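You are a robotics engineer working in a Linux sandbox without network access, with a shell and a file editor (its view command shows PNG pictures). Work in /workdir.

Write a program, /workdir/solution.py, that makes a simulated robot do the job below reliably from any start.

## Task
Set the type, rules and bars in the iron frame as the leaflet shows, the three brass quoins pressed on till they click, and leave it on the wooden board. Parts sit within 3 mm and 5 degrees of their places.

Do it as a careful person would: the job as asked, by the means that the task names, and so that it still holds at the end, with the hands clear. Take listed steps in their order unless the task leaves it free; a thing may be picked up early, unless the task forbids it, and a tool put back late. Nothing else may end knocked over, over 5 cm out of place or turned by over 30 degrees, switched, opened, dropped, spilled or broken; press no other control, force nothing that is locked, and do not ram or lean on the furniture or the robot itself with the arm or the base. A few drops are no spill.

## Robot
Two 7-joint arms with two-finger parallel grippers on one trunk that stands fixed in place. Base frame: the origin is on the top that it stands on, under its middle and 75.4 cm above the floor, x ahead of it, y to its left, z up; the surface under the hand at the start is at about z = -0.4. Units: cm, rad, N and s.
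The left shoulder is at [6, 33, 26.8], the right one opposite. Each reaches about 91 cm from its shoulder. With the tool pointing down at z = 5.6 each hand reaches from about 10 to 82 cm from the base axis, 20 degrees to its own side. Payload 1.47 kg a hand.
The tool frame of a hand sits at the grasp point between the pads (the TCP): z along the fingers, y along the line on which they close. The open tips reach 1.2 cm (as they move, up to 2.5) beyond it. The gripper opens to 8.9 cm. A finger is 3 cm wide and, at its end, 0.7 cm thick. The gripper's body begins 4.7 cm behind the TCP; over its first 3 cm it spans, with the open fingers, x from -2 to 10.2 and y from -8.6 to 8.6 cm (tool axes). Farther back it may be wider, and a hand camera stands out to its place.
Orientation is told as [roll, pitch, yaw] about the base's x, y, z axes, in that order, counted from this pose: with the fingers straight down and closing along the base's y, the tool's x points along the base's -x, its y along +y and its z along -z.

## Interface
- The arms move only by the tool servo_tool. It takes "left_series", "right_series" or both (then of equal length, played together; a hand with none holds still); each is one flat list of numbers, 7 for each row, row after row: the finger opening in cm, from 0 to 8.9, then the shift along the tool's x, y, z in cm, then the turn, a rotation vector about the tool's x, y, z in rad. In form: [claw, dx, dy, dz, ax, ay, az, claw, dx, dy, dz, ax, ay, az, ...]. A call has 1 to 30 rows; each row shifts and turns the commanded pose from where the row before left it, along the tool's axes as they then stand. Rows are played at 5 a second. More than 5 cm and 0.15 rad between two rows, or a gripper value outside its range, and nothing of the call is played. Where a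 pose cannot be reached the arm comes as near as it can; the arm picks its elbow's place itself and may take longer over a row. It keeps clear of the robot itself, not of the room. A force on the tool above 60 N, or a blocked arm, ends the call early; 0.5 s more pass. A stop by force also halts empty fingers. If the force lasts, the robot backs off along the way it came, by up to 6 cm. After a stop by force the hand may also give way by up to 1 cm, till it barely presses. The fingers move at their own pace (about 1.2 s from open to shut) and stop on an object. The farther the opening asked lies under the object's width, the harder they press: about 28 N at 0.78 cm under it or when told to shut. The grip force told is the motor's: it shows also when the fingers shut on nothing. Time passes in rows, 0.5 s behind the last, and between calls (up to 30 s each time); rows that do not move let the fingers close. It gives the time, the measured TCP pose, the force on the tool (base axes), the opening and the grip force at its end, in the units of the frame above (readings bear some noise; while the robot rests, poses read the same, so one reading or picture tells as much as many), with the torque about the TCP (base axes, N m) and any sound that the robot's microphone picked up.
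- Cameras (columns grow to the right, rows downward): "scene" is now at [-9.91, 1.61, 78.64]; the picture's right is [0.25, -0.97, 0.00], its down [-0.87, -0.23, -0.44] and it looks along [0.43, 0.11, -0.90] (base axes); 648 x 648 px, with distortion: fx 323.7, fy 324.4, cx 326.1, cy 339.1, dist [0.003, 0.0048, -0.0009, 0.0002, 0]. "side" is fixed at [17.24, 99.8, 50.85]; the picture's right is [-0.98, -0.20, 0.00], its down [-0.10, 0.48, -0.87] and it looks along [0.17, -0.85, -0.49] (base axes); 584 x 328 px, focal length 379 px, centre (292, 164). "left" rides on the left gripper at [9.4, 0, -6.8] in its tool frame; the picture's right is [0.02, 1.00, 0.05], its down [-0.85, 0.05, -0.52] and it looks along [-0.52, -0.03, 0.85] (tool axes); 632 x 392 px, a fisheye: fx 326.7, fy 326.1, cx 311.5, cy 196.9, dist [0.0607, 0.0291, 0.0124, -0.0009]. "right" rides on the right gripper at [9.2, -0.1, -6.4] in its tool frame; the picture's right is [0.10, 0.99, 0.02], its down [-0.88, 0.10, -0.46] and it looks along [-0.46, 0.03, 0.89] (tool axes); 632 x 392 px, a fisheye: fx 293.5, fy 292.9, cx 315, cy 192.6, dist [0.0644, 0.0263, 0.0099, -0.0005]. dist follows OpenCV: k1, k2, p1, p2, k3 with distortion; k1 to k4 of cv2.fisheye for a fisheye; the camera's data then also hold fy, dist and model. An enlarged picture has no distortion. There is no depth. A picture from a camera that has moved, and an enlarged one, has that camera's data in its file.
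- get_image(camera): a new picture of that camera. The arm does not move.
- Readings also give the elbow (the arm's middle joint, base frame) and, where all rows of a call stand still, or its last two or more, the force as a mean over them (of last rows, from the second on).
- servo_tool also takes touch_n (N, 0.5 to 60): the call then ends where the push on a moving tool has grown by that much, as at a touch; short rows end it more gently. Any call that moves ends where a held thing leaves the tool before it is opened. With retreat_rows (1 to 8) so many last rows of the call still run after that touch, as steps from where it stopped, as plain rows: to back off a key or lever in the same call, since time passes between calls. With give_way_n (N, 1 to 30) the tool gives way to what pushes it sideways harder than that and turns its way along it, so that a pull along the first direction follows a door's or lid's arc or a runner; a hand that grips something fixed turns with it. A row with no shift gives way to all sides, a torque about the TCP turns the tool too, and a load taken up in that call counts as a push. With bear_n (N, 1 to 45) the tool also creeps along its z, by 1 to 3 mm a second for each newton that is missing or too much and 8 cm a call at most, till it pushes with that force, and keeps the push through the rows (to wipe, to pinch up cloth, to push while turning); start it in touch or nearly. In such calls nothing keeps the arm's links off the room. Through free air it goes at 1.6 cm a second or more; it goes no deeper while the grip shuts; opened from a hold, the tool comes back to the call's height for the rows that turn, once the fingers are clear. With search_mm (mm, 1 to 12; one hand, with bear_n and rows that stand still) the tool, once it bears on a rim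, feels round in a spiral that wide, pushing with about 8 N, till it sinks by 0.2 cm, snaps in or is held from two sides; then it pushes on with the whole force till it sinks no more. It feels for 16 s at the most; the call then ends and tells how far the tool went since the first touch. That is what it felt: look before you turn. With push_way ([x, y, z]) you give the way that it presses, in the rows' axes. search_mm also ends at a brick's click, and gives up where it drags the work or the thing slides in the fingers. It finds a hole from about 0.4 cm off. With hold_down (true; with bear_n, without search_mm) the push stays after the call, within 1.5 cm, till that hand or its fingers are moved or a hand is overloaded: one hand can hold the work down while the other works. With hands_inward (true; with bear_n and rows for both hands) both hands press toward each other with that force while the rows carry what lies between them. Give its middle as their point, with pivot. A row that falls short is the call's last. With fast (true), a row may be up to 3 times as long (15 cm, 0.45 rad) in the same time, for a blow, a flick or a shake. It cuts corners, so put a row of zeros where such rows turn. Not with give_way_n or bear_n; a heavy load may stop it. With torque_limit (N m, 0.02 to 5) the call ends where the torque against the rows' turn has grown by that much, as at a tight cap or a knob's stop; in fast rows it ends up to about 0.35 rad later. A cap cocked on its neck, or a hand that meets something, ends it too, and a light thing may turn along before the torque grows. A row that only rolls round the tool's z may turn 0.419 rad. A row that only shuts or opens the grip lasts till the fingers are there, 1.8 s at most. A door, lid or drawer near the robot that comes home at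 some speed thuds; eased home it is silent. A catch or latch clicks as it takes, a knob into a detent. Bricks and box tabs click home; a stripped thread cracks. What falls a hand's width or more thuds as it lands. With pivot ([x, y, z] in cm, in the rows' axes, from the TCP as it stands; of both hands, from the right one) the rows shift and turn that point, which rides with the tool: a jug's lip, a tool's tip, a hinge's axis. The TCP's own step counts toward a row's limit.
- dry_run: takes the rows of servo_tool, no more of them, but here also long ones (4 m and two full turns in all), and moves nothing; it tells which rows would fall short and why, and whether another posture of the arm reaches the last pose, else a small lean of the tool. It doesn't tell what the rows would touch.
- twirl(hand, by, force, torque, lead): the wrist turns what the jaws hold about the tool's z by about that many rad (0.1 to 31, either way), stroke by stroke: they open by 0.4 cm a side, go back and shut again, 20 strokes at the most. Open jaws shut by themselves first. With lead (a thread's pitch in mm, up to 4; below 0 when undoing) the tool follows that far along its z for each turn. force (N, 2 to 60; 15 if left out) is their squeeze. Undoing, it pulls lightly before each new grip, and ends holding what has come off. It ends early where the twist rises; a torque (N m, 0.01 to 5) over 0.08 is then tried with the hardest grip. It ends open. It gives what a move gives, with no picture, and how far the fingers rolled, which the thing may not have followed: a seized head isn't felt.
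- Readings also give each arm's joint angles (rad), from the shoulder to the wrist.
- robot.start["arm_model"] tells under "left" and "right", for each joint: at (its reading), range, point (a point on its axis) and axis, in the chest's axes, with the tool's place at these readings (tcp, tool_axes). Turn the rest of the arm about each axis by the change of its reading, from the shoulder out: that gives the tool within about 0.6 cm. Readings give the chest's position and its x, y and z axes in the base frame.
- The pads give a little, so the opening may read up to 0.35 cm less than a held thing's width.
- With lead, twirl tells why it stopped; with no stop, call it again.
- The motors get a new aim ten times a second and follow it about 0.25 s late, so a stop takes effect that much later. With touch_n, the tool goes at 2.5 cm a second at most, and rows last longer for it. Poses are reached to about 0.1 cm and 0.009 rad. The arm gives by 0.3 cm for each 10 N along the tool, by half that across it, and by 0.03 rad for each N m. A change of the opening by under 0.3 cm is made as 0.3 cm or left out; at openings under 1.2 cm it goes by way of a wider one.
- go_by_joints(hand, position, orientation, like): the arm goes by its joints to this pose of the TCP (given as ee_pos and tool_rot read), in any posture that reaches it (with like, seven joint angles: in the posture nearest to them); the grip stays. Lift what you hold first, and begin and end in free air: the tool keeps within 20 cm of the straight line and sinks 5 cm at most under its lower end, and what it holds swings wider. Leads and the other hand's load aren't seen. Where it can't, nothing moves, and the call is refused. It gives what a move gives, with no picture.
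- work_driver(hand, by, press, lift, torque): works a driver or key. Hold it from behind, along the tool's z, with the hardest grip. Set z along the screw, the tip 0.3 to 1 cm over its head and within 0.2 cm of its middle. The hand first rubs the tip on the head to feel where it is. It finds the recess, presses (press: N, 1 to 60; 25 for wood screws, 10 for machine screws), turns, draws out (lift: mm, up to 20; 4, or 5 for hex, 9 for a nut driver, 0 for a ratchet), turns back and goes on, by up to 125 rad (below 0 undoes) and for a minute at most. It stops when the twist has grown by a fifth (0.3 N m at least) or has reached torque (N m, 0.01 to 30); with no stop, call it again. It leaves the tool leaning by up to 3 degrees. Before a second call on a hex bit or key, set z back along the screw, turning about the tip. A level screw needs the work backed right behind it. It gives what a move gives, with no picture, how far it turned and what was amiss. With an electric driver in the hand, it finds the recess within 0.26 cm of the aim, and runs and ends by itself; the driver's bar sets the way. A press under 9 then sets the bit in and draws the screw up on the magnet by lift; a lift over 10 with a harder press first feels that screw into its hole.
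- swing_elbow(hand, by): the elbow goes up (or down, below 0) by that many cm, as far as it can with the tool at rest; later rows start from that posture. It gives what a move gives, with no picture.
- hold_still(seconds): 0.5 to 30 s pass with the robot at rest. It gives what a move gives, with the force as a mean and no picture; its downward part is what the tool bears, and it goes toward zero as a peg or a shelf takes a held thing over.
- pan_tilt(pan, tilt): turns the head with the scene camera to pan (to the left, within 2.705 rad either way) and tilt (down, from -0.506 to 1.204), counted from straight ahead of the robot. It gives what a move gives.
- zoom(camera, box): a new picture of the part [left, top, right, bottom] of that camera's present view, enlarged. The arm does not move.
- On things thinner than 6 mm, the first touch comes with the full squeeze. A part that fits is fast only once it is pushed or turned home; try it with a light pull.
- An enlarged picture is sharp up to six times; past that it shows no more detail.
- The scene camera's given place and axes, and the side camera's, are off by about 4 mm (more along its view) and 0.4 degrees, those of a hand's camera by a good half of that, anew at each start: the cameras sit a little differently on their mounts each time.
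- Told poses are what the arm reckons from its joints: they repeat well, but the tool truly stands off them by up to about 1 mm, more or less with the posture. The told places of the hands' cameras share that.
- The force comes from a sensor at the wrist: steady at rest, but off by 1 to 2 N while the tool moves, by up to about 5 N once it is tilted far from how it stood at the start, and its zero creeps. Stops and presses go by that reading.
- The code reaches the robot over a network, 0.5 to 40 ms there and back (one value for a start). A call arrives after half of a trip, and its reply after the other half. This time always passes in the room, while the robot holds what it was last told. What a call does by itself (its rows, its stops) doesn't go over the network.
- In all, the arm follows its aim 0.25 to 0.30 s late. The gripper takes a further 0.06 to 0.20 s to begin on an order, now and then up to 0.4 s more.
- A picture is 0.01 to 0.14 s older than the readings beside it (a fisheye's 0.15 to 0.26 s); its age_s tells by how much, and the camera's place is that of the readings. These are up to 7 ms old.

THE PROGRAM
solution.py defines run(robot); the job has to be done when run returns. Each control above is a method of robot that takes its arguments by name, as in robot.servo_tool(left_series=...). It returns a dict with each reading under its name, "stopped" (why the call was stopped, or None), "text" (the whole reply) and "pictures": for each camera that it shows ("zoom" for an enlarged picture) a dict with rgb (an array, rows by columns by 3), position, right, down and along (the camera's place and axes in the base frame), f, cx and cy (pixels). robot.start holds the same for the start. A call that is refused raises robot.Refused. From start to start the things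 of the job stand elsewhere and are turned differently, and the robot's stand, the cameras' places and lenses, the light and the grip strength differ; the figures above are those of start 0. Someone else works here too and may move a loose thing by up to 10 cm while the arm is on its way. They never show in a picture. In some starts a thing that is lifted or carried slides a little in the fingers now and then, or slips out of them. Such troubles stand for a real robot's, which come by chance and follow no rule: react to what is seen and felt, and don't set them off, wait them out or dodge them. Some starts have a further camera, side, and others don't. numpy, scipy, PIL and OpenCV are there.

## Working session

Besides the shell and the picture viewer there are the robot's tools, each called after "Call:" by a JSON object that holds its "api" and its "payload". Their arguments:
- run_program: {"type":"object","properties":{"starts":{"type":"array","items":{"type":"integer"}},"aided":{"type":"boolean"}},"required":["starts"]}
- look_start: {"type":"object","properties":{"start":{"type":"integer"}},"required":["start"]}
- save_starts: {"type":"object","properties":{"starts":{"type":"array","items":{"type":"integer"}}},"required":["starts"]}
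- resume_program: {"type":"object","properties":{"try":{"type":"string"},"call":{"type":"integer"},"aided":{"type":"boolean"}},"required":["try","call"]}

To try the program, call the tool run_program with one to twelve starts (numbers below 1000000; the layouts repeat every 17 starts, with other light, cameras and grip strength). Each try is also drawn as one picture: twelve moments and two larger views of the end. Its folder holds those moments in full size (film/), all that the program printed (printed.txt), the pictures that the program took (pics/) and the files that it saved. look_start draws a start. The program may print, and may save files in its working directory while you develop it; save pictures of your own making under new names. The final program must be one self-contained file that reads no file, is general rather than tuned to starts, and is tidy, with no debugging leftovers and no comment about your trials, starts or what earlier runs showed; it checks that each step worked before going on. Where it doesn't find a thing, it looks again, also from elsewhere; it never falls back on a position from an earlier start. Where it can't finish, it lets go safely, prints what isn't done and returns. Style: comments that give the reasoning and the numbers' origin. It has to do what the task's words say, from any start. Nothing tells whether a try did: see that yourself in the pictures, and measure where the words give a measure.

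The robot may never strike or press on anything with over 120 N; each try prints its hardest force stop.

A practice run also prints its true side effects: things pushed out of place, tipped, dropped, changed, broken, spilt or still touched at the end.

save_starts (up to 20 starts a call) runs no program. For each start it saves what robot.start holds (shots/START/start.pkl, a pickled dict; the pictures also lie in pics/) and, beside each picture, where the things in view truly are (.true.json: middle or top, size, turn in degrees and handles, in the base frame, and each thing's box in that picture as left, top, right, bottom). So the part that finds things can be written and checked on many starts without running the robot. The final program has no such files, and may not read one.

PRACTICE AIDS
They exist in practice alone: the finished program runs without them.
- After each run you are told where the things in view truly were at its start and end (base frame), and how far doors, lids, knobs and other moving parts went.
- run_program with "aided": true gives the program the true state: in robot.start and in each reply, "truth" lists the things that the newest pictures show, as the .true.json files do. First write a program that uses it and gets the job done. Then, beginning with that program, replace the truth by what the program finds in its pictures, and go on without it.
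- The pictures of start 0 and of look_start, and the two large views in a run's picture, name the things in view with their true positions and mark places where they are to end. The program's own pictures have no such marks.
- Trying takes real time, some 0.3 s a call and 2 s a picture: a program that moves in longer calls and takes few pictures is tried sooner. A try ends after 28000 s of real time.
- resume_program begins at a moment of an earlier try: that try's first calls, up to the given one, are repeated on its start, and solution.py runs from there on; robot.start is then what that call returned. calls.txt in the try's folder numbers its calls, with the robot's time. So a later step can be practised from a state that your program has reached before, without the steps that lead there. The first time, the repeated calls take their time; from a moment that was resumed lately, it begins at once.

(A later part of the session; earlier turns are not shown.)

```bash
cd /workdir && cat src/f_job.py
```

```text
# ---------------------------------------------------------------- handling a part

SQUEEZE = 0.8       # so far under a part's width the jaws press with their full 28 N
RELEASE = 0.36      # just over the least change of the opening that the jaws make
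CLEAR = 4.0         # over the board; the tallest part stands 3.6 cm high in the frame

Grasp = namedtuple("Grasp", "arm pose width opening goal")


def holds(part):
    """Ways to take a part by its upper side: what speaks against each, the tool's pose, the width."""
    box = part.box()
    upward, up, high = box.upper_face()
    play = box.half[0] - 0.1 if part.shape.slender else 1.0 if part.face_up() else 1.5
    sides = [(box.axes[:, k] * sign, 2 * box.half[k], play)
             for k in range(3) for sign in (-1, 1) if k != upward and box.half[k] < 3]
    # Heights of the tips over the part's underside, with their drawbacks.  The higher ones keep
    # the ribs above the neighbours, or the tips above the frame's wall.
    heights = {0.55: 0, 1.25: 1.5, 1.6: 5}
    if not part.face_up():
        heights = {max(0.2, high - 0.7): 3, max(0.2, high - 1.3): 0}
        if part.kind == "quoin":
            # Between a bar and the wall only the fingers' corners get at it, in line with the gap.
            heights = {1.2: 3, 0.5: 0}
            sides += [(turn(up * skew) @ closing, width, play) for skew in (0.1, -0.1, 0.2, -0.2)
                      for closing, width, play in sides if width > 3]
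    elif part.shape.stuff == "hardwood":
        heights = {1.05: 0}     # high up, for the way it is laid
    elif part.kind == "quoin":
        radius, shoulder = QUOIN_PROFILE[3]
        sides = [(box.axes @ turn(Z * k * PI / 6) @ X, 2 * radius, 0) for k in range(12)]
        heights = {shoulder + 0.25: 0}
    for (closing, width, play), tips, lean in itertools.product(
            sides, heights, (0, 0.25, -0.25, 0.5, -0.5, 0.8)):
        lengthwise = np.cross(up, closing)
        axes = np.c_[lengthwise, closing, -up] @ turn(Y * lean)
        pad = box.middle + up * (tips - high / 2 + FINGER_HALF * abs(np.sin(lean)) + PAD * np.cos(lean))
        for along in np.unique(np.linspace(-play, play, 5 if play < 2 else 9)):
            position = pad + lengthwise * along - axes[:, 2] * (tip_reach(width) - PAD)
            drawback = heights[tips] + 3 * abs(lean) + 0.5 * abs(along)
            yield drawback, make_pose(position, axes), width


def receptions(part, width):
    """Ways for the other hand to take over a held part, a quarter turn nearer to its top.

    Gives what speaks against each, and the grasp, with its pose in the part's axes.
    """
    def outline(pose, closed):
        return finger_boxes(pose, closed + 1.2, closed) + palm_boxes(pose, closed + 1.2)

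    giver = outline(np.eye(4), width)
    by_its_foot = part.pose[2, 2] > 0.7
    for lie in [turn(way * PI / 2) for way in (Y, -Y)] if by_its_foot else [np.eye(3)]:
        goal = make_pose(axes=lie)
        for drawback, pose, across in holds(Part(part.kind, goal)):
            grasp = Grasp(None, inverse(goal) @ pose, across, across + 1.2, goal)
            taker = part.pose @ grasp.pose
            room = least_gap(outline(taker, across), giver) if abs(taker[2, 2]) < 0.5 else 0
            if room > 0.3:
                yield drawback + 5 * max(0, 0.9 - room), grasp


class Handler(Bench):
    """Takes parts up and puts them down."""

    def __init__(self, robot):
        super().__init__(robot)
        self.held = None        # the grasp and the part, with its pose in the tool's axes
        self.tried = []         # answers on reach, kept for like poses

    def reaches(self, arm, pose):
        for other, earlier, answer in self.tried:
            distance, angle = mismatch(earlier, pose)
            if other is arm and distance < 0.7 and angle < 0.1:
                return answer
        self.make_way(arm)
        self.tried.append((arm, pose, arm.reaches(pose)))
        return self.tried[-1][2]

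    def choose_grasp(self, part, goals, to_pass):
        """The best grasp to bring the part to one of the goals, or `to_pass` it to the other hand."""
        box = part.box()
        solids = self.solids(box.middle, 20, part) + self.fixtures
        solids += [floor for floor in self.ground()
                   if floor.top > box.foot + 0.3 or not self.lies_flat(part)]
        options = []
        for drawback, pose, width in holds(part):
            room = least_gap(finger_boxes(pose, width), solids, sideways=True)
            opening = width + min(room, 1.2)    # half of the room on either face of a finger
            if room < 0.3 or least_gap(palm_boxes(pose, opening), solids) < 0.5:
                continue
            for arm, goal in itertools.product(self.arms, goals):
                end = goal @ inverse(part.pose) @ pose
                cost = drawback + 3 * max(0, 0.9 - room) + arm.effort(pose, end)
                if part.shape.stuff == "hardwood" and self.in_frame(goal[:3, 3]):
                    # A bar is held by the end that is to stand out past the lines.
                    pad = apply(inverse(self.frame) @ end, Z * (tip_reach(width) - PAD))
                    cost += 2.5 * (HOMEWARD @ pad).sum()
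                options.append((cost, end, Grasp(arm, pose, width, opening, goal)))
        for _, end, grasp in sorted(options, key=lambda option: option[0]):
            held = Part(part.kind, inverse(grasp.pose) @ part.pose)
            if ((not to_pass or any(receptions(held, grasp.width)))
                    and self.reaches(grasp.arm, grasp.pose) and self.reaches(grasp.arm, end)):
                return grasp
        raise Hemmed(f"no hand can get at the {part.kind}")

    def take(self, part, goals, to_pass=False):
        """Look at the part on the way down, till it stays where it is expected, and grip it."""
        self.subject, self.tried, height = part, [], 6.0
        grasp = self.choose_grasp(part, goals, to_pass)
        for _ in range(6):
            arm, last = grasp.arm, grasp
            self.make_way(arm)
            over = shifted(grasp.pose, Z * height)
            if not arm.travel(over, over[2, 3], grasp.opening):
                raise Trouble(f"the hand did not get over the {part.kind}")
            self.inspect(arm, part)
            grasp = self.choose_grasp(part, goals, to_pass)
            distance, angle = mismatch(last.pose, grasp.pose)
            same = grasp.arm is arm and distance < 2.2 and angle < 0.3
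            if same and height < 6:
                break
            height = 3.0 if same else 6.0
        else:
            raise Trouble(f"the looks at the {part.kind} do not agree")
        self.close_on(part, grasp)
        self.loose.remove(part)
        return grasp

    def close_on(self, part, grasp):
        arm, closing = grasp.arm, grasp.pose[:3, 1]
        start = shifted(grasp.pose, 2.6 * unit(Z - closing * closing[2]))
        if not arm.feel(start, grasp.pose, claw=grasp.opening, step=0.5):
            raise Trouble(f"the fingers met something on the way down to the {part.kind}")
        arm.grip(grasp.width - SQUEEZE)
        if not arm.holds(grasp.width):
            arm.grip(grasp.opening)
            raise Trouble(f"the fingers did not close on the {part.kind}")
        # The pads centre and square the part; along them it stays where it was.
        hold = inverse(grasp.pose) @ part.pose
        hold[::2, 3] = (inverse(arm.pose) @ part.pose)[::2, 3]
        self.held = grasp, Part(part.kind, hold)

    def carry(self, goal):
        """Bring the held part over the goal, and look there how it sits in the fingers."""
        (arm, _, width, _, _), part = self.held
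        over = goal @ inverse(part.pose)
        over[2, 3] = max(pose[2, 3] - part.shape.box(pose @ part.pose).foot
                         for pose in (arm.aim, over)) + self.level + CLEAR
        arm.load = np.linalg.norm(part.box().corners()[:, :2], axis=1).max()
        arrived = arm.travel(over, over[2, 3], step=2.5)
        arm.load = 0.0
        if not arrived or not arm.holds(width):
            raise Trouble(f"the {part.kind} did not come along")
        return self.check_hold()

    def check_hold(self):
        """See how far the held part has slid down between the pads; gives the view.

        A rule or bar runs straight under the camera, which cannot tell its depth: that is left to touch.
        """
        arm, part = self.held[0].arm, self.held[1]
        view, shape, was, closing = arm.look(), part.shape, arm.pose @ part.pose, arm.pose[:3, 1]
        fingers, view.blocks = view.blocks, []      # the camera looks in between the pads
        down = unit(closing * closing[2] - Z)
        free = np.array([[*closing, 0, 0, 0], [*down, 0, 0, 0], [0, 0, 0, *down]])
        poses = [refine([view], shape, shifted(was, down * far), free) for far in np.linspace(0, 1.2, 7)]
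        pose, score = best((pose, judge(view, shape, pose) - 0.1 * mismatch(pose, was)[0]) for pose in poses)
        slide = (pose - was)[:3, 3] @ down
        log("    INHAND", part.kind, round(slide, 2), 0, round(score, 2))
        _rel((pose, score), view, shape, was, 0)
        if score > LIKELY and slide > 0.2 and not shape.slender:
            log("    SLID", part.kind, round(slide, 2))
            part.pose = inverse(arm.pose) @ shifted(was, slide * down)
        view.blocks = fingers + [shape.box(arm.pose @ part.pose, 0.2)]
        return view

    def lower(self, down):
        """Let the held part down till it bears; gives how far the tool then is above `down`."""
        (arm, _, width, _, _), part = self.held
        arm.move(shifted(down, Z * 3), step=1.5)
        arm.feel(shifted(down, Z * 0.4), shifted(down, -Z * 0.5), step=(0.5, 0.15))
        if not arm.holds(width):
            raise Trouble(f"the {part.kind} left the fingers")
        return arm.pose[2, 3] - down[2, 3]

    def release(self, floor, by=RELEASE):
        """Leave the held part on that floor and draw the fingers out."""
        (arm, _, width, _, _), part = self.held
        part.pose = levelled(part.shape, arm.pose @ part.pose, arm.level + floor)
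        self.subject, self.held = part, None
        self.loose.append(part)
        arm.grip(width + by)
        arm.move(shifted(arm.aim, Z * 3.5), step=1.0)
        return part

    # -- putting things right

    def put_aside(self):
        """Lay the held part at a free place on the board, on the face turned away from the hand."""
        (arm, _, width, _, goal), part = self.held
        solids, options = self.solids(self.frame[:3, 3], 99) + self.fixtures, []
        solids.append(SHAPES["frame"].box(self.frame))
        for x, y, eighth in itertools.product(range(-36, 37, 2), range(-11, 12, 2), range(8)):
            pose = resting(part.shape, turn(Z * eighth * PI / 4) @ goal[:3, :3],
                           *apply(self.board, (x, y, 0)))
            box, tool = part.shape.box(pose), pose @ inverse(part.pose)
            if ((abs(apply(inverse(self.board), box.corners()))[:, :2] < BOARD_HALF - 2).all()
                    and arm.polar(tool)[1] < 62 and all(a.polar(tool)[1] > 20 for a in self.arms)):
                options.append((0.3 * arm.effort(tool) - min(least_gap([box], solids), 3.5), tool))
        for _, tool in sorted(options, key=lambda option: option[0])[:200]:
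            if least_gap(palm_boxes(tool, width + 1.2), solids) > 0.5 and self.reaches(arm, tool):
                self.carry(tool @ part.pose)
                if self.lower(tool) < 1.6:
                    return self.release(0, 1.2)
                break
        raise Trouble(f"the {part.kind} cannot be laid aside")

    def hand_over(self):
        """Pass the held part to the other hand; the two meet at a right angle, both slanting down."""
        (giver, _, width, _, _), part = self.held
        taker = next(arm for arm in self.arms if arm is not giver)
        _, grasp = min(receptions(part, width), key=lambda option: option[0], default=(0, None))
        if not grasp:
            return
        theirs = (part.pose @ grasp.pose)[:3, 2]
        axes = Rotation.align_vectors([-Z, -giver.side * Y], [unit(Z + theirs), unit(Z - theirs)])[0]
        axes, back = axes.as_matrix(), make_pose(-10 * Z)

        def room(meeting):
            boxes = palm_boxes(meeting, WIDE) + palm_boxes(meeting @ part.pose @ grasp.pose, WIDE)
            return min(5, least_gap([*boxes, part.shape.box(meeting @ part.pose)], self.fixtures))

        spots = itertools.product((30, 27, 24, 21), (0, -5, 5), [self.level + 10])
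        meeting = max((make_pose(spot - axes @ part.box().middle, axes) for spot in spots), key=room)
        if not (giver.travel(meeting @ back, HIGH, step=2.5)
                and taker.travel(meeting @ part.pose @ grasp.pose @ back, HIGH, grasp.opening)
                and giver.move(meeting, step=1.5, rest=2)):
            raise Trouble(f"the hands did not meet with the {part.kind}")
        self.check_hold()
        pose = giver.pose @ part.pose @ grasp.pose
        taker.feel(pose @ make_pose(-6 * Z), pose, step=0.5)
        if mismatch(taker.pose, pose)[0] < 0.4:
            taker.grip(grasp.width - SQUEEZE)
        if taker.holds(grasp.width):
            self.held = grasp._replace(arm=taker), Part(part.kind, inverse(grasp.pose))
            giver.grip(width + 1.2)
        else:
            taker.grip(grasp.opening)
        for arm in sorted(self.arms, key=lambda arm: arm is self.held[0].arm):
            arm.move(arm.aim @ back, step=1.2)

    def move_aside(self, part, turning=False):
        """Move a part to a free place; `turning` it, if it can be, a quarter turn towards face up."""
        goals = [levelled(part.shape, part.pose, part.box().foot)]
        try:
            self.take(part, goals, turning)
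        except Hemmed:
            if not turning:
                raise
            return self.move_aside(part)
        if turning:
            self.hand_over()
            self.make_way(self.held[0].arm)
        return self.put_aside()

    def drag_clear(self, part):
        """Draw a part away from what hems it in, with the shut fingertips on its top."""
        box = part.box()
        arm, solids = self.nearest_arm(box.middle), self.solids(box.middle, 16, part) + self.fixtures

        def merit(shift):
            rooms = [least_gap([part.shape.box(shifted(part.pose, shift * share))], solids, True)
                     for share in np.linspace(0, 1, 7)]
            return min(rooms[-1], 2) + 9 * (min(rooms) - rooms[0]) + 0.01 * shift[0]

        shift = max((turn(Z * (yaw_of(self.frame) + k * PI / 8)) @ X * far
                     for k in range(16) for far in (1, 2, 3)), key=merit)
        spot = np.r_[box.middle[:2], box.top + tip_reach(0)] + 0.3 * unit(shift)
        top = min((make_pose(spot, tool_axes(yaw_of(self.frame) + k * PI / 4)) for k in range(8)),
                  key=lambda pose: arm.effort(pose) - 9 * min(0.3, least_gap(
                      finger_boxes(pose, 0) + palm_boxes(pose, 0), solids)))
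        if not arm.travel(shifted(top, Z * 2), top[2, 3] + 4, 0):
            raise Trouble(f"no hand reaches the {part.kind}")
        arm.grip(0)
        if not arm.feel(shifted(top, Z * (box.middle[2] - box.top)), step=0.15):
            arm.move(rest=5, bear_n=4)
            arm.move(shifted(arm.aim, shift), step=0.2, bear_n=4)
        arm.rise(5)
        self.loose.remove(part)
        self.search(part.kind, box.middle)

    def make_room(self, part):
        for other in sorted(self.loose, key=lambda other: other.box().gap(part.box())):
            if other is not part and other.box().gap(part.box()) < 2.5:
                try:
                    return self.move_aside(other)
                except Hemmed:
                    continue
        self.subject = part
        return self.drag_clear(part)

    def lift_clear(self):
        """Lift the hands off the work and open the empty ones; note where a part has left them."""
        for arm in self.arms:
            holding = self.held and self.held[0].arm is arm
            arm.grip(arm.claw if holding else arm.opening + RELEASE)
            if holding and not arm.holds(self.held[0].width):
                self.subject, self.held, holding = self.held[1], None, False
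                self.subject.pose = arm.pose @ self.subject.pose
            arm.rise(max(0, self.level + 10 - arm.aim[2, 3]))
            if not holding:
                arm.grip(WIDE)

    def recover(self):
        """After a step has gone wrong, see anew where the frame and the part concerned are."""
        for arm in self.arms:
            arm.mishaps.append(arm.aim)
        self.lift_clear()
        seen = self.find_frame(self.head_views())
        seen[2, 3] = self.frame[2, 3]
        distance, angle = mismatch(seen, self.frame)
        if distance > 1 or angle > 0.05:    # more than the head's camera errs
            self.frame = seen
        if self.held and self.held[0].arm.holds(self.held[0].width):
            return self.put_aside()
        self.lift_clear()
        self.loose = [part for part in self.loose if part is not self.subject]
        if self.subject and self.subject.kind in self.missing():
            self.search(self.subject.kind, self.subject.box().middle)

    def let_go(self):
        """Put down what is still held, at a free place or else right below, and stand off."""
        self.lift_clear()
        try:
            if self.held:
                self.put_aside()
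        except Trouble:
            arm = self.held[0].arm
            arm.feel(shifted(arm.aim, Z * (self.level - arm.aim[2, 3])), step=0.3)
            self.release(0, 1.2)
        for arm in self.arms:
            arm.park()
```

```bash
cd /workdir && cat src/g_job.py src/z_dev.py
```

```text
# ---------------------------------------------------------------- the job

OVERHANG = 1.75         # of a rule past the line: room for the fingers, yet short of the pin
RIM = FRAME_SIZE[2] - BED


class Job(Handler):
    """Sets the parts one after the other."""

    # -- bringing a part into the frame

    def bring(self, home):
        """Carry the held part over its place.

        Gives the tool's pose there, and the two ways home: along the closing line and across it.
        """
        grasp, part = self.held
        self.follow_frame(grasp.arm, self.carry(self.frame @ shifted(home, (0.8, -0.8, 0))))
        tool = self.frame @ home @ inverse(part.pose)
        return tool, *sorted((self.frame[:3, :3] @ way for way in HOMEWARD),
                             key=lambda way: -abs(way @ tool[:3, 1]))

    def set_down(self, home):
        """Stand the held type or rule as near its place as leaves the fingers room."""
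        (arm, _, width, _, _), part = self.held

        def merit(pose):
            boxes = [part.shape.box(pose @ part.pose), *finger_boxes(pose, width + RELEASE, width)]
            return min(least_gap(boxes, solids, sideways=True), spare) - 0.03 * abs(pose - tool).sum()

        asides = [OVERHANG - 0.15] if part.kind == "rule" else np.arange(0.25, 2.4, 0.1)
        for spare in (0.22, 0.45, 0.7):
            tool, closing, across = self.bring(home)
            solids = self.solids(tool[:3, 3], 14)
            down = max((shifted(tool, -back * closing - aside * across)
                        for back in np.arange(1.1, 2.6, 0.05) for aside in asides), key=merit)
            if self.lower(shifted(down, -0.15 * across)) < 0.8:
                break
        else:
            raise Trouble(f"the {part.kind} does not come down to the frame's floor")
        if part.kind in TYPE:
            # Up to the neighbour, but for the fingers: rising, they would roll it over if they touched.
            start = shifted(arm.aim, 0.06 * Z)
            for slide in np.linspace(spare + 0.15, 0, 9):
                end = shifted(start, slide * across)
                if least_gap(finger_boxes(end, width), solids, sideways=True) > 0.28:
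                    break
            arm.feel(end, step=0.15)
        return self.release(BED)

    def lay_bar(self, home):
        """Lay a bar down past the end of the lines, since no finger fits between it and the type.

        The hand comes as low as the rim allows, tipped so that the bar's far end already
        stands on the floor.  Let go from higher up, a bar may roll onto its side.
        """
        (arm, _, width, _, _), part = self.held

        def merit(pose):
            box = part.shape.box(pose @ part.pose)
            room = min(least_gap([box], solids), least_gap(finger_boxes(pose, width + 0.2), solids, True))
            return 9 * min(room, spare) + room / 9 - box.top

        for spare in (0.2, 0.3, 0.4):
            tool, closing, across = self.bring(home)
            solids = self.solids(tool[:3, 3], 18)
            ends = apply(self.frame @ home, np.outer((-0.5, 0.5), X * part.shape.size[0]))
            far, near = sorted(ends, key=lambda end: -np.linalg.norm(end - tool[:3, 3]))
            down = max((make_pose(far - back * closing - aside * across,
                                  turn(np.cross(unit(near - far), Z * tip - closing * skew)))
                        @ shifted(tool, -far) for back, aside, skew, tip in itertools.product(
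                            (0.27, 0.45), (0.5, 1.6, 1.8, 1.9), (0, 0.04, 0.08), np.arange(0, 0.25, 0.01))),
                       key=merit)
            if self.lower(down) < 0.6:
                return self.release(BED)
        raise Trouble(f"the {part.kind} does not come down beside the type")

    # -- sliding it home

    def offsets(self, part, place):
        """How far a part in the frame still has to go along the two ways home, and its twist."""
        pose = inverse(self.frame) @ part.pose
        twist = part.shape.period and wrap(yaw_of(pose) - yaw_of(place.pose), part.shape.period)
        return HOMEWARD @ (place.pose - pose)[:3, 3], twist

    def able(self, arm, options):
        """Of (cost, pose) options the cheapest in reach, and the arm for it: this one, if it can."""
        for arm in sorted(self.arms, key=lambda other: other is not arm):
            for _, pose in sorted(options, key=lambda option: option[0] + arm.effort(option[1])):
                if self.reaches(arm, pose):
                    self.make_way(arm)
                    return arm, pose
        raise Trouble("no hand reaches that place in the frame")

    def stroke(self, arm, part, place):
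        """The arm, start, way, run-up and length of the next push, with the inside of one finger.

        The hand is tipped so that the other finger passes over the type, and only
        the edge of the tip bears on the part, low enough not to topple it.
        """
        gaps, twist = self.offsets(part, place)
        # A twisted part is squared against the neighbour along its longer side.
        long_side = abs(place.pose[:2, :2]) @ part.shape.size[:2]
        which = np.argmax(gaps + abs(twist) * long_side[::-1] / 2)
        way, box = self.frame[:3, :3] @ HOMEWARD[which], part.box()
        aside, lead = np.cross(way, Z), 0.3 + min(FINGER_HALF, long_side[1 - which] / 2) * abs(twist)
        behind = np.r_[box.middle[:2], box.foot] - way * (long_side[which] / 2 + lead)
        solids, options = self.solids(box.middle, 12, part), {-1: [], 1: []}
        play = 2.0 if long_side[1 - which] > 5 else 1.2
        for side, (high, tip), shift in itertools.product(
                (-1, 1), ((0.45, 0.31), (0.9, 0.26), (1.25, 0.2), (1.85, 0.15)),
                np.arange(-play, play + 0.1, 0.2)):
            if high > part.shape.size[2]:
                continue
            axes = turn(aside * tip) @ tool_axes(np.arctan2(-side * way[0], side * way[1]))
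            edge = behind + Z * high + aside * shift
            start = make_pose(edge - axes @ (0, -side * WIDE / 2, tip_reach(WIDE)), axes)
            room = min(least_gap(finger_boxes(shifted(start, way * gone), WIDE), solids, True)
                       for gone in (0, max(0, lead + gaps[which] - 0.3)))
            options[side].append((0.2 * (high ** 2 + abs(shift)) - 5 * min(room, 0.25), start))
        options = [min(sided, key=lambda option: option[0]) for sided in options.values()]
        return *self.able(arm, options), way, lead, gaps[which]

    def push(self, arm, part, place):
        arm, start, way, lead, gap = self.stroke(arm, part, place)
        if arm.travel(shifted(start, Z * 2.4), start[2, 3] + 3.5, WIDE):
            arm.feel(start, step=0.5)
        if mismatch(arm.pose, start)[0] > 0.35:
            raise Trouble(f"the finger did not get behind the {part.kind}")
        if arm.reply["stopped"]:
            arm.rise(0.1)       # it is deep enough, but must not scrape along what it has met
            start = arm.aim
        end = shifted(start, way * (lead + gap + 0.12))
        arm.feel(shifted(end, -0.4 * way), end, step=(0.35, 0.15))
        part.pose = shifted(part.pose, way * min(gap, (arm.pose - start)[:3, 3] @ way - lead))
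        back = shifted(arm.aim, -0.3 * way)
        arm.move(back, shifted(back, Z * 3.5), step=1.5, rest=2)
        return arm

    def end_grip(self, arm, rule):
        """The arm and its pose for holding the last 1.3 cm of a rule, with the tips on the rim."""
        outward = rule.pose[:3, 0] * np.sign(rule.pose[:3, 0] @ self.frame[:3, 0])
        spot = (rule.pose[:3, 3] + outward * (rule.shape.size[0] / 2 + FINGER_HALF - 1.3)
                + Z * (RIM + tip_reach(1)))
        return self.able(arm, [(0, make_pose(spot, tool_axes(yaw_of(rule.pose) + yaw)))
                               for yaw in (0, PI)])

    def draw_up(self, arm, rule, place):
        """A rule topples if it is pushed far sideways, so it is drawn up to the line by its end."""
        (along, across), twist = self.offsets(rule, place)
        (arm, tool), width = self.end_grip(arm, rule), rule.shape.size[1]
        arm.travel(shifted(tool, Z * 1.5), tool[2, 3] + 2.5, width + 1)
        arm.grip(width + 1)
        arm.feel(tool, step=0.2)
        arm.grip(width - SQUEEZE / 2)
        if not arm.holds(width):
            raise Trouble("the fingers did not close on the rule's end")
        out = make_pose(arm.aim[:3, 3] + self.frame[:3, 0] * (OVERHANG - along) + Z * 0.1,
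                        turn(-Z * twist) @ tool[:3, :3])
        rule.pose = self.frame @ shifted(place.pose, X * OVERHANG)
        way = self.frame[:3, 1]
        end = shifted(out, way * ((rule.pose - out)[:3, 3] @ way + 0.05))
        arm.feel(out, shifted(end, -0.3 * way), end, step=(0.3, 0.3, 0.12))
        arm.grip(width + 0.6)
        arm.move(shifted(arm.aim, Z * 2.5), step=1.0)
        return arm

    def slide_home(self, arm, part, place):
        """Push the part towards the red corner till it is seen to be in its place."""
        self.subject = part
        for pushes in range(7):
            gaps, _ = self.offsets(part, place)
            if not pushes or part.kind == "rule":
                far = part.kind == "rule" and gaps[1] > 0.55
                arm, over = self.end_grip(arm, part) if far else self.stroke(arm, part, place)[:2]
                arm.travel(shifted(over, Z * 3.5), over[2, 3] + 3.5, WIDE)
            view = arm.look()
            self.follow_frame(arm, view)
            if not (self.measure(arm, view, part, 0.4) or self.measure(arm, view, part, 2)):
                raise Trouble(f"the {part.kind} is not where it was put")
            gaps, twist = self.offsets(part, place)
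            log("    GAPS", part.kind, gaps.round(2), np.degrees(twist).round(1))
            # Two thirds of the 3 mm and half of the 5 degrees allowed; the rest is for the camera.
            # What has been pushed against its neighbours again and again may use all of it.
            slack = 0.2 if pushes < 5 else 0.32
            if abs(gaps).max() < slack and abs(twist) < slack / 5 and (pushes or part.shape.ink):
                self.loose.remove(part)
                self.set[place] = Part(part.kind, inverse(self.frame) @ part.pose)
                if any(self.disturbed([view], part.box())):
                    self.check_set(self.look_around(part.pose[:3, 3])[1], part.box())
                return
            if part.kind == "rule" and gaps[1] > 0.55:
                arm = self.draw_up(arm, part, place)
            else:
                arm = self.push(arm, part, place)
        raise Trouble(f"the {part.kind} does not go home")

    # -- locking up

    def put_on_pin(self, home):
        """The hole takes the pin from 1.5 mm off, so tries 2 mm apart leave no gap."""
        (arm, _, width, _, _), part = self.held
        self.follow_frame(arm, self.carry(self.frame @ home))
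        seat = self.frame @ home @ inverse(part.pose)
        tries = [0.2 * np.array([i + j / 2, j * 0.87, 0]) for i in range(-2, 3) for j in range(-2, 3)]
        arm.move(shifted(seat, Z * 3), step=1.5)
        for offset in sorted(tries, key=np.linalg.norm)[:19]:
            arm.move(shifted(seat, offset + Z * 1.9), step=1.0)
            arm.feel(shifted(seat, offset - Z * 0.2), step=0.2)
            log("    QUOIN", offset.round(2), round(arm.pose[2, 3] - seat[2, 3], 2))
            if not arm.holds(width):
                raise Trouble("the quoin left the fingers")
            if arm.pose[2, 3] - seat[2, 3] < 0.45:
                return self.release(BED, 0.6)
            arm.rise(0.6)
        raise Trouble("the quoin does not find its pin")

    def press_home(self, arm, part, place, clicks):
        """The pads cannot pass on enough force, so the shut fingertips press on the knob."""
        self.subject = part
        knob = apply(self.frame @ place.pose, Z * (place.shape.size[2] + tip_reach(0)))
        knob = make_pose(knob, tool_axes(heading_of(arm.aim)))
        arm.travel(shifted(knob, Z * 1.2), knob[2, 3] + 1.2, 0)
        arm.grip(0)
        for most in (44, 50):       # a push fit takes up to 42 N
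            if arm.clicks == clicks:
                if arm.feel(shifted(knob, -Z * 0.4), step=0.15):
                    raise Trouble("the quoin is not on its pin")
                log("    PRESS", round(arm.pose[2, 3] - knob[2, 3], 2))
                arm.press(most)
                arm.move(shifted(knob, Z * 1.2), step=0.6)
        arm.rise(2)
        if arm.clicks == clicks:
            raise Trouble("the quoin does not click")
        self.loose.remove(part)
        self.set[place] = place

    # -- the steps

    def fetch(self, parts, place):
        """Take whichever of the parts the fingers can get at."""
        goals = [self.frame @ place.pose @ flat_pose(0, 0, 0, yaw)
                 for yaw in np.arange(0, 6, place.shape.period or PI / 3)]
        for part in parts[:-1]:
            try:
                return self.take(part, goals)
            except Hemmed:
                continue
        return self.take(parts[-1], goals)

    def nearly_home(self, part, place):
        gaps, twist = self.offsets(part, place)
        near = abs(gaps).max() < 0.4 if part.kind == "quoin" else abs(gaps - 1).max() < 1.5
        return near and abs(twist) < 0.3 and part.face_up() and self.lies_flat(part)

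    def advance(self, place, anew):
        """Do the next thing towards filling the place; `anew` takes up even a part that is near it."""
        parts = sorted((part for part in self.loose if part.kind == place.kind),
                       key=lambda part: mismatch(part.pose, self.frame)[0])
        if not parts:
            return self.search(place.kind, self.frame[:3, 3])
        inside = Box(self.frame, (*CORNER, 0), (*-CORNER, 9))
        strays = [part for part in self.loose if part.box().gap(inside) < 0]
        part = min(parts, key=lambda part: (not self.nearly_home(part, place), part not in strays))
        for other in strays:
            if other is not part:
                return self.move_aside(other)
        if not part.face_up():
            return self.move_aside(part, turning=True)
        if self.nearly_home(part, place) and not anew:
            arm = self.nearest_arm(part.pose[:3, 3])
            clicks = arm.clicks
        else:
            grasp = self.fetch(strays or [part for part in parts if part.face_up()], place)
            arm, clicks = grasp.arm, grasp.arm.clicks
            put = {"wood": self.set_down, "hardwood": self.lay_bar, "brass": self.put_on_pin}
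            part = put[place.shape.stuff](inverse(self.frame) @ grasp.goal)
        if place.kind == "quoin":
            return self.press_home(arm, part, place, clicks)
        return self.slide_home(arm, part, place)

    def open_places(self):
        return [place for place in PLACES if place not in self.set]

    def work(self):
        """Fill the places in order, giving up on one after a dozen moves."""
        moves, troubles, upset = Counter(), Counter(), False
        while self.open_places() and moves[self.open_places()[0]] < 12:
            place = self.open_places()[0]
            log("=====", place.kind, moves[place])
            try:
                if upset:
                    self.recover()
                    upset = False
                    continue
                if not moves[place]:
                    for arm in self.arms:
                        arm.mishaps = []
                try:
                    self.advance(place, anew=troubles[place] % 3 == 2)
                except Hemmed:
                    self.make_room(self.subject)
            except Trouble as trouble:
                print(trouble)
                troubles[place] += 1
                upset = True
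            moves[place] += 1


def run(robot):
    job = Job(robot)
    try:
        job.get_ready()
        job.work()
    except (Trouble, Lost, robot.Refused) as reason:
        print(reason)
    job.let_go()
    if job.open_places():
        print("Not set:", ", ".join(place.kind for place in job.open_places()))
    else:
        print("The forme is set and all three quoins have clicked.")



# ======== development logging (not part of the final program)
import time as _t, builtins as _b, pickle as _p, traceback as _tb
_N=[0]; _AB=[]; _LIM=900
def log(*a):
    with open('log.txt','a') as f: _b.print(*a,file=f)
def print(*a): log('PRINT',*a)
def P(p):
    if p is None: return None
    return '(%.2f %.2f %.2f y%.1f t%.0f)'%(*p[:3,3],np.degrees(yaw_of(p)),np.degrees(np.arccos(np.clip(p[2,2],-1,1))))
def _name(shape): return [k for k,v in SHAPES.items() if v is shape][0]
class Spy:
    def __init__(s,r): s._r=r; s.start=r.start; s.Refused=r.Refused
    def __getattr__(s,n):
        f=getattr(s._r,n)
        def g(**k):
            _N[0]+=1
            if _t.process_time()>_LIM and not _AB: _AB.append(1); raise Lost('DEV ABORT')
            try: r=f(**k)
            except s._r.Refused as e: log('#%d'%_N[0],n,'REFUSED',e); raise
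            hs=[h for h in('left','right') if h+'_series' in k or k.get('hand')==h]
            ex=[l[:170] for l in r['text'].split('\n') if not l.startswith(('left_','right_','chest','head ','clock','left joints','right joints'))]
            o={a:b for a,b in k.items() if 'series' not in a and a!='box'}
            if hs and n!='dry_run':
                for h in hs: log('#%d'%_N[0],r['clock'],h[0].upper(),r[h+'_ee_pos'],np.degrees(r[h+'_tool_rot']).round().astype(int).tolist(),'F',r[h+'_wrist_force'],'w',r[h+'_grip_width'],r[h+'_gripper_force'],'J',np.round(r[h+'_joint angles'],1)[[0,2,6]].tolist(),o or '',ex or '','ST' if r['stopped'] else '')
            else: log('#%d'%_N[0],n,o or '',ex if n=='dry_run' else '')
            for pic in r.get('pictures',{}).values(): pic['call']=_N[0]
            return r
        return g
def _wrap(owner,name,say):
    f=owner[name] if isinstance(owner,dict) else getattr(owner,name)
    def g(*a,**k):
        t=_t.process_time(); r=f(*a,**k); m=say(r,*a,**k)
        if m: log('   ',name,m,'%.1fs'%(_t.process_time()-t))
        return r
    if isinstance(owner,dict): owner[name]=g
    else: setattr(owner,name,g)
def _rel(r,view,shape,pose,*a,**k):
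    with open('fits.pkl','ab') as f: _p.dump((view.picture.get('call'),view.eye,view.axes,_name(shape),pose,r[0],r[1],[(b.axes,b.middle,b.half) for b in [*view.blocks,*(a[1] if len(a)>1 else [])]]),f)
    if a[0]==3: return
    return '%s %s %.2f d%.2f'%(_name(shape),P(r[0]),r[1],np.linalg.norm((r[0]-pose)[:3,3]))
_wrap(globals(),'relocate',_rel)
_wrap(Bench,'calibrate_arm',lambda r,s,a:'%s %s %s'%(a.camera_error[:3].round(2),np.degrees(a.camera_error[3:]).round(2),P(s.frame)))
_wrap(Bench,'survey',lambda r,s,*a:'missing %s '%list(s.missing().elements())+' '.join(p.kind+P(p.pose) for p in s.loose))
_wrap(Handler,'choose_grasp',lambda r,s,p,*a:'%s h%.0f tilt%.0f w%.1f o%.2f %s'%(r.arm.name,np.degrees(heading_of(r.pose)),np.degrees(np.arcsin(r.pose[2,0])),r.width,r.opening,P(p.pose)))
_sp=Job.advance
def _set_part(s,*a,**k):
    st={k:v for k,v in s.__dict__.items() if k in('frame','board','level','head_error')}
    st.update(loose=[(p.kind,p.pose) for p in s.loose],set=[(p.kind,p.pose) for p in s.set.values()],arms=[{k:({a:b for a,b in v.items() if a!='pictures'} if k=='reply' else v) for k,v in m.__dict__.items() if k in('reply','aim','claw','clicks','camera_error','level','wrist_sense')} for m in s.arms])
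    with open('state.pkl','ab') as f: _p.dump((_N[0],st),f)
    return _sp(s,*a,**k)
Job.advance=_set_part
_wrap(Bench,'look_for',lambda r,s,*a:'%s %s %.2f'%(a[0],P(r[0].pose),r[2]))
for _n in ('hand_over','put_aside','drag_clear','make_room','move_aside','check_set'):
    def _mk(f,n):
        def g(*a,**k): log('  >>',n,[x.kind for x in a if isinstance(x,Part)]); return f(*a,**k)
        return g
    setattr(Job,_n,_mk(getattr(Job,_n),_n))
_lg=Job.let_go
def _let_go(s):
    _lg(s)
    if s.frame is not None and s.arms[1].level is not None:
        arm,views=s.look_around(s.frame[:3,3]); o=[]
        s.frame=refine(views,SHAPES['frame'],shifted(s.frame,Z*(arm.level-s.frame[2,3])),FLAT,s.contents(s.frame,.1),(.2,.15,.1))
        for place,part in s.set.items():
            if not part.shape.ink:
                w=s.frame@place.pose; p=refine(views,part.shape,s.frame@part.pose,ANY_HEIGHT,s.in_the_way(part,w)); o.append((inverse(s.frame)@p-place.pose)[:3,3].round(2).tolist())
        log('FINAL',len(s.set),o); _b.print('set',len(s.set)); arm.park()
Job.let_go=_let_go
_run=run
def run(robot):
    t=_t.time()
    try: _run(Spy(robot))
    except Exception: log(_tb.format_exc()); _b.print('CRASH',_tb.format_exc()[-400:])
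    log('real',round(_t.time()-t),'cpu',round(_t.process_time()))
```

```bash
cd /workdir && cat src/e_bench.py
```

```text
# ---------------------------------------------------------------- what lies where

class Trouble(Exception):
    """A step did not work; the message says what was seen or felt."""


class Hemmed(Trouble):
    """The fingers have no room beside a part."""


class Lost(Exception):
    """A thing has been looked for everywhere, in vain."""


class Part:
    """A part.  Its pose is in the base frame or, while it is held or set, the tool's or frame's."""

    def __init__(self, kind, pose):
        self.kind, self.shape, self.pose = kind, SHAPES[kind], pose

    def box(self, grow=0.0):
        return self.shape.box(self.pose, grow)

    def face_up(self):
        return self.pose[2, 2] > abs(self.pose[2, :2]).max()


def leaflet():
    """The parts at their places in the frame, in the order of the leaflet's steps 2 to 10."""
    places, down = [], 0.0

    def put(kind, right, down, yaw=0.0):
        places.append(Part(kind, flat_pose(CORNER[0] + right, CORNER[1] - down, BED, yaw)))

    for line in ("rule", "star,N,E,P,O,star", "rule", "O,I,D,U,T,S", "rule"):
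        right = 0.0
        for kind in line.split(","):
            width, depth, _ = SHAPES[kind].size
            put(kind, right + width / 2, down + depth / 2)
            right += width
        down += depth
    half = SHAPES["long bar"].size[1] / 2
    put("long bar", right / 2, down + half)
    put("short bar", right + half, down / 2, PI / 2)
    return places + [Part("quoin", flat_pose(x, y, BED)) for x, y in PINS]


PLACES = leaflet()


class Bench:
    """Keeps track of the frame, the loose parts and the parts that are set."""

    def __init__(self, robot):
        self.robot = robot
        self.arms = [Arm(robot, name) for name in SHOULDERS]
        self.frame, self.board, self.fixtures = None, None, []
        self.level = 0.5        # the board's top, good to 1 cm until it has been felt
        self.head_error = np.zeros(3)
        self.loose, self.set = [], {}       # the latter by their places
        self.subject = None     # the part that was last worked on, where it was last known

    # -- solids

    def walls(self):
        x, y, top = np.array(FRAME_SIZE) * (0.5, 0.5, 1)
        return [Box(self.frame, (s * x, s * y, 0), (s * a, s * b, top))
                for a, b in ((-x, y - WALL), (x - WALL, -y)) for s in (-1, 1)]

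    def pins(self):
        return [Box(self.frame, (a - PIN_RADIUS, b - PIN_RADIUS, 0),
                    (a + PIN_RADIUS, b + PIN_RADIUS, BED + PIN_HIGH)) for a, b in PINS]

    def ground(self):
        """The frame's floor, the board and the table."""
        return [Box(self.frame, (*CORNER, 0), (*-CORNER, BED)),
                Box(self.board, (*-BOARD_HALF, -BOARD_THICK), (*BOARD_HALF, 0)),
                Box(self.board, (-99, -99, -9), (99, 99, -BOARD_THICK))]

    def contents(self, frame, grow=0.0):
        return [part.shape.box(frame @ part.pose, grow) for part in self.set.values()]

    def solids(self, near, within, but=None, grow=0.0):
        """The pieces of the frame and the parts, except `but`, that lie around a point."""
        parts = [*self.loose, *self.set.values()]
        boxes = [part.box(grow) for part in self.loose] + self.contents(self.frame, grow)
        boxes = [box for box, part in zip(boxes, parts) if part is not but]
        return [box for box in boxes + self.walls() + self.pins() if box.distance(near) < within]

    def in_the_way(self, part, pose):
        """What may hide some of a part at that pose from a camera."""
        box = part.shape.box(pose)
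        return [other for other in self.solids(box.middle, 12, part, -0.12) if other.gap(box) < 3]

    def in_frame(self, point):
        return (abs(apply(inverse(self.frame), point)[:2]) < abs(CORNER)).all()

    def floors(self, point):
        """The heights over the board at which a thing there may stand."""
        if self.in_frame(point):
            return np.array([BED])
        well_on = (abs(apply(inverse(self.board), point)[:2]) < BOARD_HALF - 2).all()
        return np.array([0] if well_on else [0, -BOARD_THICK])

    def lies_flat(self, part):
        box = part.box()
        return (box.upper_face()[1][2] > 0.9999
                and abs(self.level + self.floors(box.middle) - box.foot).min() < 0.3)

    def make_way(self, arm):
        for other in self.arms:
            if other is not arm:
                other.park()

    def nearest_arm(self, point):
        arm = min(self.arms, key=lambda arm: np.linalg.norm(point[:2] - arm.shoulder))
        self.make_way(arm)
        return arm

    # -- searching; each view comes with the spots in it to search, and how far around them

    def head_views(self):
        for arm in self.arms:
            arm.park(0.15)      # turned farther out, a shoulder would hide the board from the head
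        self.robot.pan_tilt(pan=0.0, tilt=1.15)
        head, views = View(self.robot.get_image(camera="scene")["pictures"]["scene"]), []
        for middle in (0, 38, -38):
            # Enlarged to 56 cm a side, a picture has about ten pixels to the cm.
            corners = head.project(np.array([(x, middle + y, 2) for x in (-3, 53) for y in (-27, 27)]))
            box = np.clip([corners.min(0), corners.max(0)], 0, head.log.shape[1::-1])
            picture = self.robot.zoom(camera="scene", box=box.ravel().tolist())["pictures"]["zoom"]
            view = View(picture)
            view.eye += self.head_error
            views.append((view, [(x, middle + y) for x in (12, 38) for y in (-11, 11)], 13))
        return views

    def hand_views(self):
        """The arms' bases hide what lies behind them, so the hands look back from outside."""
        for bearing in (0.45, -0.35, 1.2, -1.1):
            for arm in self.arms:
                out = turn(Z * arm.side * bearing) @ X
                self.make_way(arm)
                arm.travel(make_pose((*(arm.shoulder + 27 * out[:2]), 26),
                                     tool_axes(arm.side * bearing + PI)), 20)
                rows, columns = arm.lens["rgb"].shape[:2]
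                view = arm.look([0.2 * columns, 0.0, 0.8 * columns, 0.6 * rows])
                yield view, [arm.shoulder + (far * out + aside * np.cross(Z, out))[:2]
                             for far in (13, 30) for aside in (-9, 9)], 11

    def find_frame(self, views):
        shape = SHAPES["frame"]
        for view, spots, reach in itertools.chain(views, self.hand_views()):
            starts = [pose @ flat_pose(0, 0, 0, yaw) for spot in spots for yaw in (0, PI)
                      for pose, _ in guesses([view], shape, (*spot, self.level), reach, {}, most=2)]
            pose, score = best(relocate(view, shape, pose, 1, self.contents(pose, 0.1))
                               for pose in starts)
            if score > 0.3:
                pose, score = find_height(view, shape, pose, self.contents(pose, 0.1))
            if score > 0.55:
                return pose
        raise Trouble("the iron frame is nowhere to be seen")

    def missing(self):
        return Counter(p.kind for p in PLACES) - Counter(p.kind for p in [*self.loose, *self.set])

    def has_room(self, part):
        """Whether a part could stand there; what shows behind the board is print on the leaflet."""
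        box = part.box()
        x, y, _ = apply(inverse(self.board), box.middle)
        taken = [other.box() for other in self.loose] + [SHAPES["frame"].box(self.frame)]
        return (y < 16 or abs(x) > 27) and least_gap([box], taken) > -0.45

    def discover(self, view, spots, reach):
        """What in a view may be a missing part that stands upright, with a rank for each."""
        for spot in spots:
            plans = {}
            for kind in self.missing():
                shape = SHAPES[kind]
                for pose, _ in guesses([view], shape, (*spot, self.level), reach, plans, most=6):
                    part = Part(kind, pose)
                    if self.has_room(part):
                        part.pose, score = fit(view, shape, pose, self.in_the_way(part, pose))
                        # A bar fits on a rule, the short bar on the long: the richer shape goes first.
                        if score > SURE:
                            yield score + 0.12 * bool(shape.ink) + 0.02 * shape.size[0], part, view

    def survey(self, views):
        """Find the missing parts that stand round the frame, first in these views from the head."""
        known, found = self.loose, []
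        for batch in itertools.chain([views], zip(self.hand_views())):
            self.loose = list(known)
            found += [find for search in batch for find in self.discover(*search)]
            for _, part, view in sorted(found, key=lambda find: -find[0]):
                if self.has_room(part):
                    if part.kind in TYPE:
                        part = Part(*read_letter(view, part.pose, self.in_the_way(part, part.pose)))
                    if part.kind in self.missing():
                        self.loose.append(part)
            if not self.missing():
                break

    # -- looking closely

    def follow_frame(self, arm, view):
        """Measure the frame anew in a hand's view.

        Where only one of its ends shows, it also fits a wall's thickness off,
        so a jump has to fit far better than staying.
        """
        shape, pose = SHAPES["frame"], shifted(self.frame, Z * (arm.level - self.frame[2, 3]))
        blocks = [part.box(0.1) for part in self.loose if part.box().gap(shape.box(pose)) < 3]
        blocks += self.contents(pose, 0.1)
        near, far = (relocate(view, shape, pose, reach, blocks) for reach in (0.4, 2))
        pose, score = far if far[1] > near[1] + 0.2 else near
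        if score < 0.3:
            raise Trouble("the frame is not where it was")
        self.frame = pose

    def measure(self, arm, view, part, reach=1.3):
        """Measure a loose part anew in a hand's view; False if it is not there."""
        blocks, box = self.in_the_way(part, part.pose), part.box()
        fixed = [other for other in self.contents(self.frame) + self.walls() if other.gap(box) < 3]
        rises = arm.level + self.floors(box.middle) - box.foot if self.lies_flat(part) else [0]
        pose, score = best(relocate(view, part.shape, shifted(part.pose, Z * rise), reach, blocks,
                                    possible=lambda p: least_gap([part.shape.box(p)], fixed) > -0.3)
                           for rise in rises)
        if score > LIKELY:
            part.pose = pose
        return score > LIKELY

    def inspect(self, arm, part):
        """Look at a loose part and what lies round it."""
        view = arm.look()
        if not self.measure(arm, view, part):
            raise Trouble(f"the {part.kind} is not where it was")
        if part.kind in TYPE and part.face_up() and self.lies_flat(part):
            blocks = self.in_the_way(part, part.pose)
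            kind, part.pose = read_letter(view, part.pose, blocks)
            if kind != part.kind:
                if likeness(view, kind, part.pose, blocks) > 0.7:
                    # Its namesake must then be misread too, and is to be looked for again.
                    self.loose = [p for p in self.loose if p.kind != kind] + [Part(kind, part.pose)]
                raise Trouble(f"what was taken for the {part.kind} looks like the {kind}")
        for other in self.loose:
            if (other is not part and other.box().gap(part.box()) < 3.5
                    and in_sight(view, other.shape, other.pose) > 0.7):
                self.measure(arm, view, other)

    def look_around(self, spot):
        """Views of a spot from three sides."""
        arm, views = self.nearest_arm(spot), []
        stand = make_pose(arm.turning_spot(np.r_[spot[:2], HIGH]))
        for winding in sorted((PI - 2, PI, PI + 2), reverse=bool(arm.polar(arm.aim)[2] > PI)):
            arm.travel(make_pose(stand[:3, 3], tool_axes(arm.polar(stand)[0] + winding)), HIGH, WIDE)
            views.append(arm.look())
        return arm, views

    def look_for(self, kind, spot):
        """Search round a spot for a part, however it lies; gives it, the views, and a score."""
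        shape, (arm, views) = SHAPES[kind], self.look_around(spot)
        for other in self.loose:
            view = max(views, key=lambda view: in_sight(view, other.shape, other.pose))
            if other.box().distance(spot) < 10 and in_sight(view, other.shape, other.pose) > 0.7:
                self.measure(arm, view, other)
        walls, others = self.walls(), [part.box() for part in self.loose] + self.contents(self.frame)

        def doubt(box):
            # It cannot float, nor be in the floor or a wall, but it may have knocked a part aside.
            core = Box(make_pose(box.middle), [-0.2] * 3, [0.2] * 3)
            over = box.foot - arm.level - self.floors(box.middle)
            to_wall, to_part = least_gap([box], walls), least_gap([box], others)
            return (max(0, -0.4 - over.max(), min(*over, to_wall, to_part) - 0.4)
                    + max(0, -0.25 - to_wall) + 0.2 * max(0, -0.2 - to_part)
                    + (least_gap([core], others + self.fixtures[1:]) < 0))

        levels = arm.level + np.r_[-BOARD_THICK, np.linspace(0, BED + TYPE_HIGH, 6)]
        solids = self.solids(spot, 25, grow=-0.12)
        pose, score = find_fallen(views, kind, spot, 12, levels, solids, doubt)
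        for level in arm.level + self.floors(shape.box(pose).middle):
            distance, angle = mismatch(levelled(shape, pose, level), pose)
            if distance < 0.35 and angle < 0.13:
                pose = levelled(shape, pose, level)
        return Part(kind, pose), views, score

    def likely_spots(self, kind, last):
        """Where a part was last, then where it is seen standing, then all over the board."""
        yield last
        known = len(self.loose)
        self.survey(self.head_views())
        for part in self.loose[known:]:
            if part.kind == kind:
                self.loose.remove(part)
                yield part.pose[:3, 3]
        spots = apply(self.board, list(itertools.product(range(-40, 41, 20), (-26, -8, 9), [0])))
        yield from sorted(spots[spots[:, 0] > 0], key=lambda spot: np.linalg.norm(spot - last))

    def search(self, kind, last):
        """Find a part again.  The longer nothing better turns up, the less sure a find need be.

        The least scores lie just above what stray edges get for a letter, a quoin and a bar.
        """
        finds, least = [], 0.66 if kind in TYPE else 0.53 if kind == "quoin" else 0.58
        for spot in self.likely_spots(kind, last):
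            part, views, score = self.look_for(kind, spot)
            unmoved = np.linalg.norm(part.box().middle - last) < 0.7
            finds.append(((part, views), score + 0.1 * unmoved))
            (part, views), score = best(finds)
            if score > max(least, 0.72 - 0.04 * len(finds)):
                # If it lies behind the board, the leaflet stands farther back than was allowed for.
                card = self.fixtures[0]
                card.middle += self.board[:3, 1] * max(0, 1.5 - card.gap(part.box()))
                self.loose.append(part)
                self.subject = part
                return self.check_set(views, part.box())
        raise Lost(f"the {kind} is nowhere to be seen")

    def disturbed(self, views, near):
        """The places near a block whose parts these views show shifted or toppled.

        Only the last two that were set can topple; the others hold each other up.
        """
        for place, part in self.set.items():
            shape, was = part.shape, self.frame @ part.pose
            blocks = self.in_the_way(part, was)
            clear = [view for view in views if in_sight(view, shape, was, blocks) > 0.5]
            if not clear or not shape.period or shape.box(was).gap(near) > 3:
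                continue
            # Amid its neighbours a block has hardly any edges, but its letter still shows.
            if part.kind in TYPE and max(likeness(v, part.kind, was, blocks) for v in clear) > 0.45:
                continue
            stays = max(fit(view, shape, was, blocks)[1] for view in clear)
            pose, score = best(relocate(view, shape, was, 2, blocks) for view in clear)
            gaps = HOMEWARD @ (part.pose - inverse(self.frame) @ pose)[:3, 3]
            if score > max(LIKELY, stays + 0.15) and gaps.max() > 0.4 and gaps.min() > -0.3:
                yield place, pose
            elif stays < 0.35 and place in list(self.set)[-2:]:
                yield from ((later, self.frame @ self.set[later].pose) for later in self.set
                            if PLACES.index(later) >= PLACES.index(place) and later.shape.period)

    def check_set(self, views, near):
        """What has been knocked out of its place counts as loose again."""
        for place, pose in dict(self.disturbed(views, near)).items():
            del self.set[place]
            self.loose.append(Part(place.kind, pose))

    # -- getting ready

    def calibrate_arm(self, arm):
        """Feel the frame's floor, then look at the frame from four sides to true the camera."""
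        shape = SHAPES["frame"]

        def look_from(quarter, height, aside):
            axes = tool_axes(yaw_of(self.frame) + PI / 2 + arm.side * quarter * PI / 2)
            arm.travel(make_pose(self.frame[:3, 3] + axes @ (2.5, aside, -height), axes), 10, WIDE)
            return arm.look()

        self.make_way(arm)
        views = [look_from(0.4, 17, 0)]
        pose, score = find_height(views[0], shape, self.frame)
        if score < LIKELY:
            raise Trouble("the frame is not where it was seen")
        self.frame = pose
        floor = make_pose(apply(pose, (0, 0, BED + tip_reach(2))), arm.aim[:3, :3])
        arm.move(shifted(floor, Z * 3), claw=2, step=2.5)
        if arm.feel(shifted(floor, Z), shifted(floor, -1.5 * Z), step=(0.45, 0.12)):
            raise Trouble("the frame's floor was not felt")
        level = arm.pose[2, 3] - tip_reach(2) - BED
        arm.move(shifted(floor, Z * 5))
        if abs(level - pose[2, 3]) > 1.3:
            raise Trouble("the frame's floor is not at the height at which it was seen")
        self.level = arm.level = self.frame[2, 3] = level
        views += [look_from(*stand) for stand in ((1, 12, 4), (2, 9, -4), (2, 16, 5), (3, 12, 3))]
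        if min(in_sight(view, shape, self.frame) for view in views) < 0.2:
            raise Trouble("the hand cannot look at the frame from all sides")
        result, score = best(calibrate(views, self.frame, shift)
                             for shift in itertools.product(np.linspace(-0.5, 0.5, 5), repeat=3))
        if score < 0.5:
            raise Trouble("the views of the frame do not agree")
        arm.camera_error, self.frame = result

    def get_ready(self):
        views = self.head_views()
        self.frame = seen = self.find_frame(views)
        # The frame is laid out 2 cm short of the middle of the 82 x 30 cm board, and the leaflet
        # leans back behind that.  The other fixtures are the head's pole and its foot.
        self.board = self.frame @ flat_pose(0, 2, 0)
        self.fixtures = [
            Box(self.board @ make_pose((0, 16.5, 0), turn(-X * 0.25)), (-27, 0, -2), (27, 50, 45)),
            Box(np.eye(4), (-9, -3, 7), (7, 3, 30)), Box(np.eye(4), (-7, -5.5, -2), (5.5, 5.5, 9))]
        for arm in self.arms:
            arm.fixtures = self.fixtures
            for tries_left in (2, 1, 0):
                try:
                    self.calibrate_arm(arm)
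                    break
                except Trouble:
                    if not tries_left:
                        raise
                    views = self.head_views()
                    self.frame = seen = self.find_frame(views)
        self.board[2, 3] = self.level
        # The head's camera may be a centimetre off; the frame, as the hands saw it, tells how.
        self.head_error = np.clip((self.frame - seen)[:3, 3], -2, 2)
        for view, _, _ in views:
            view.eye += self.head_error
        self.survey(views)
```

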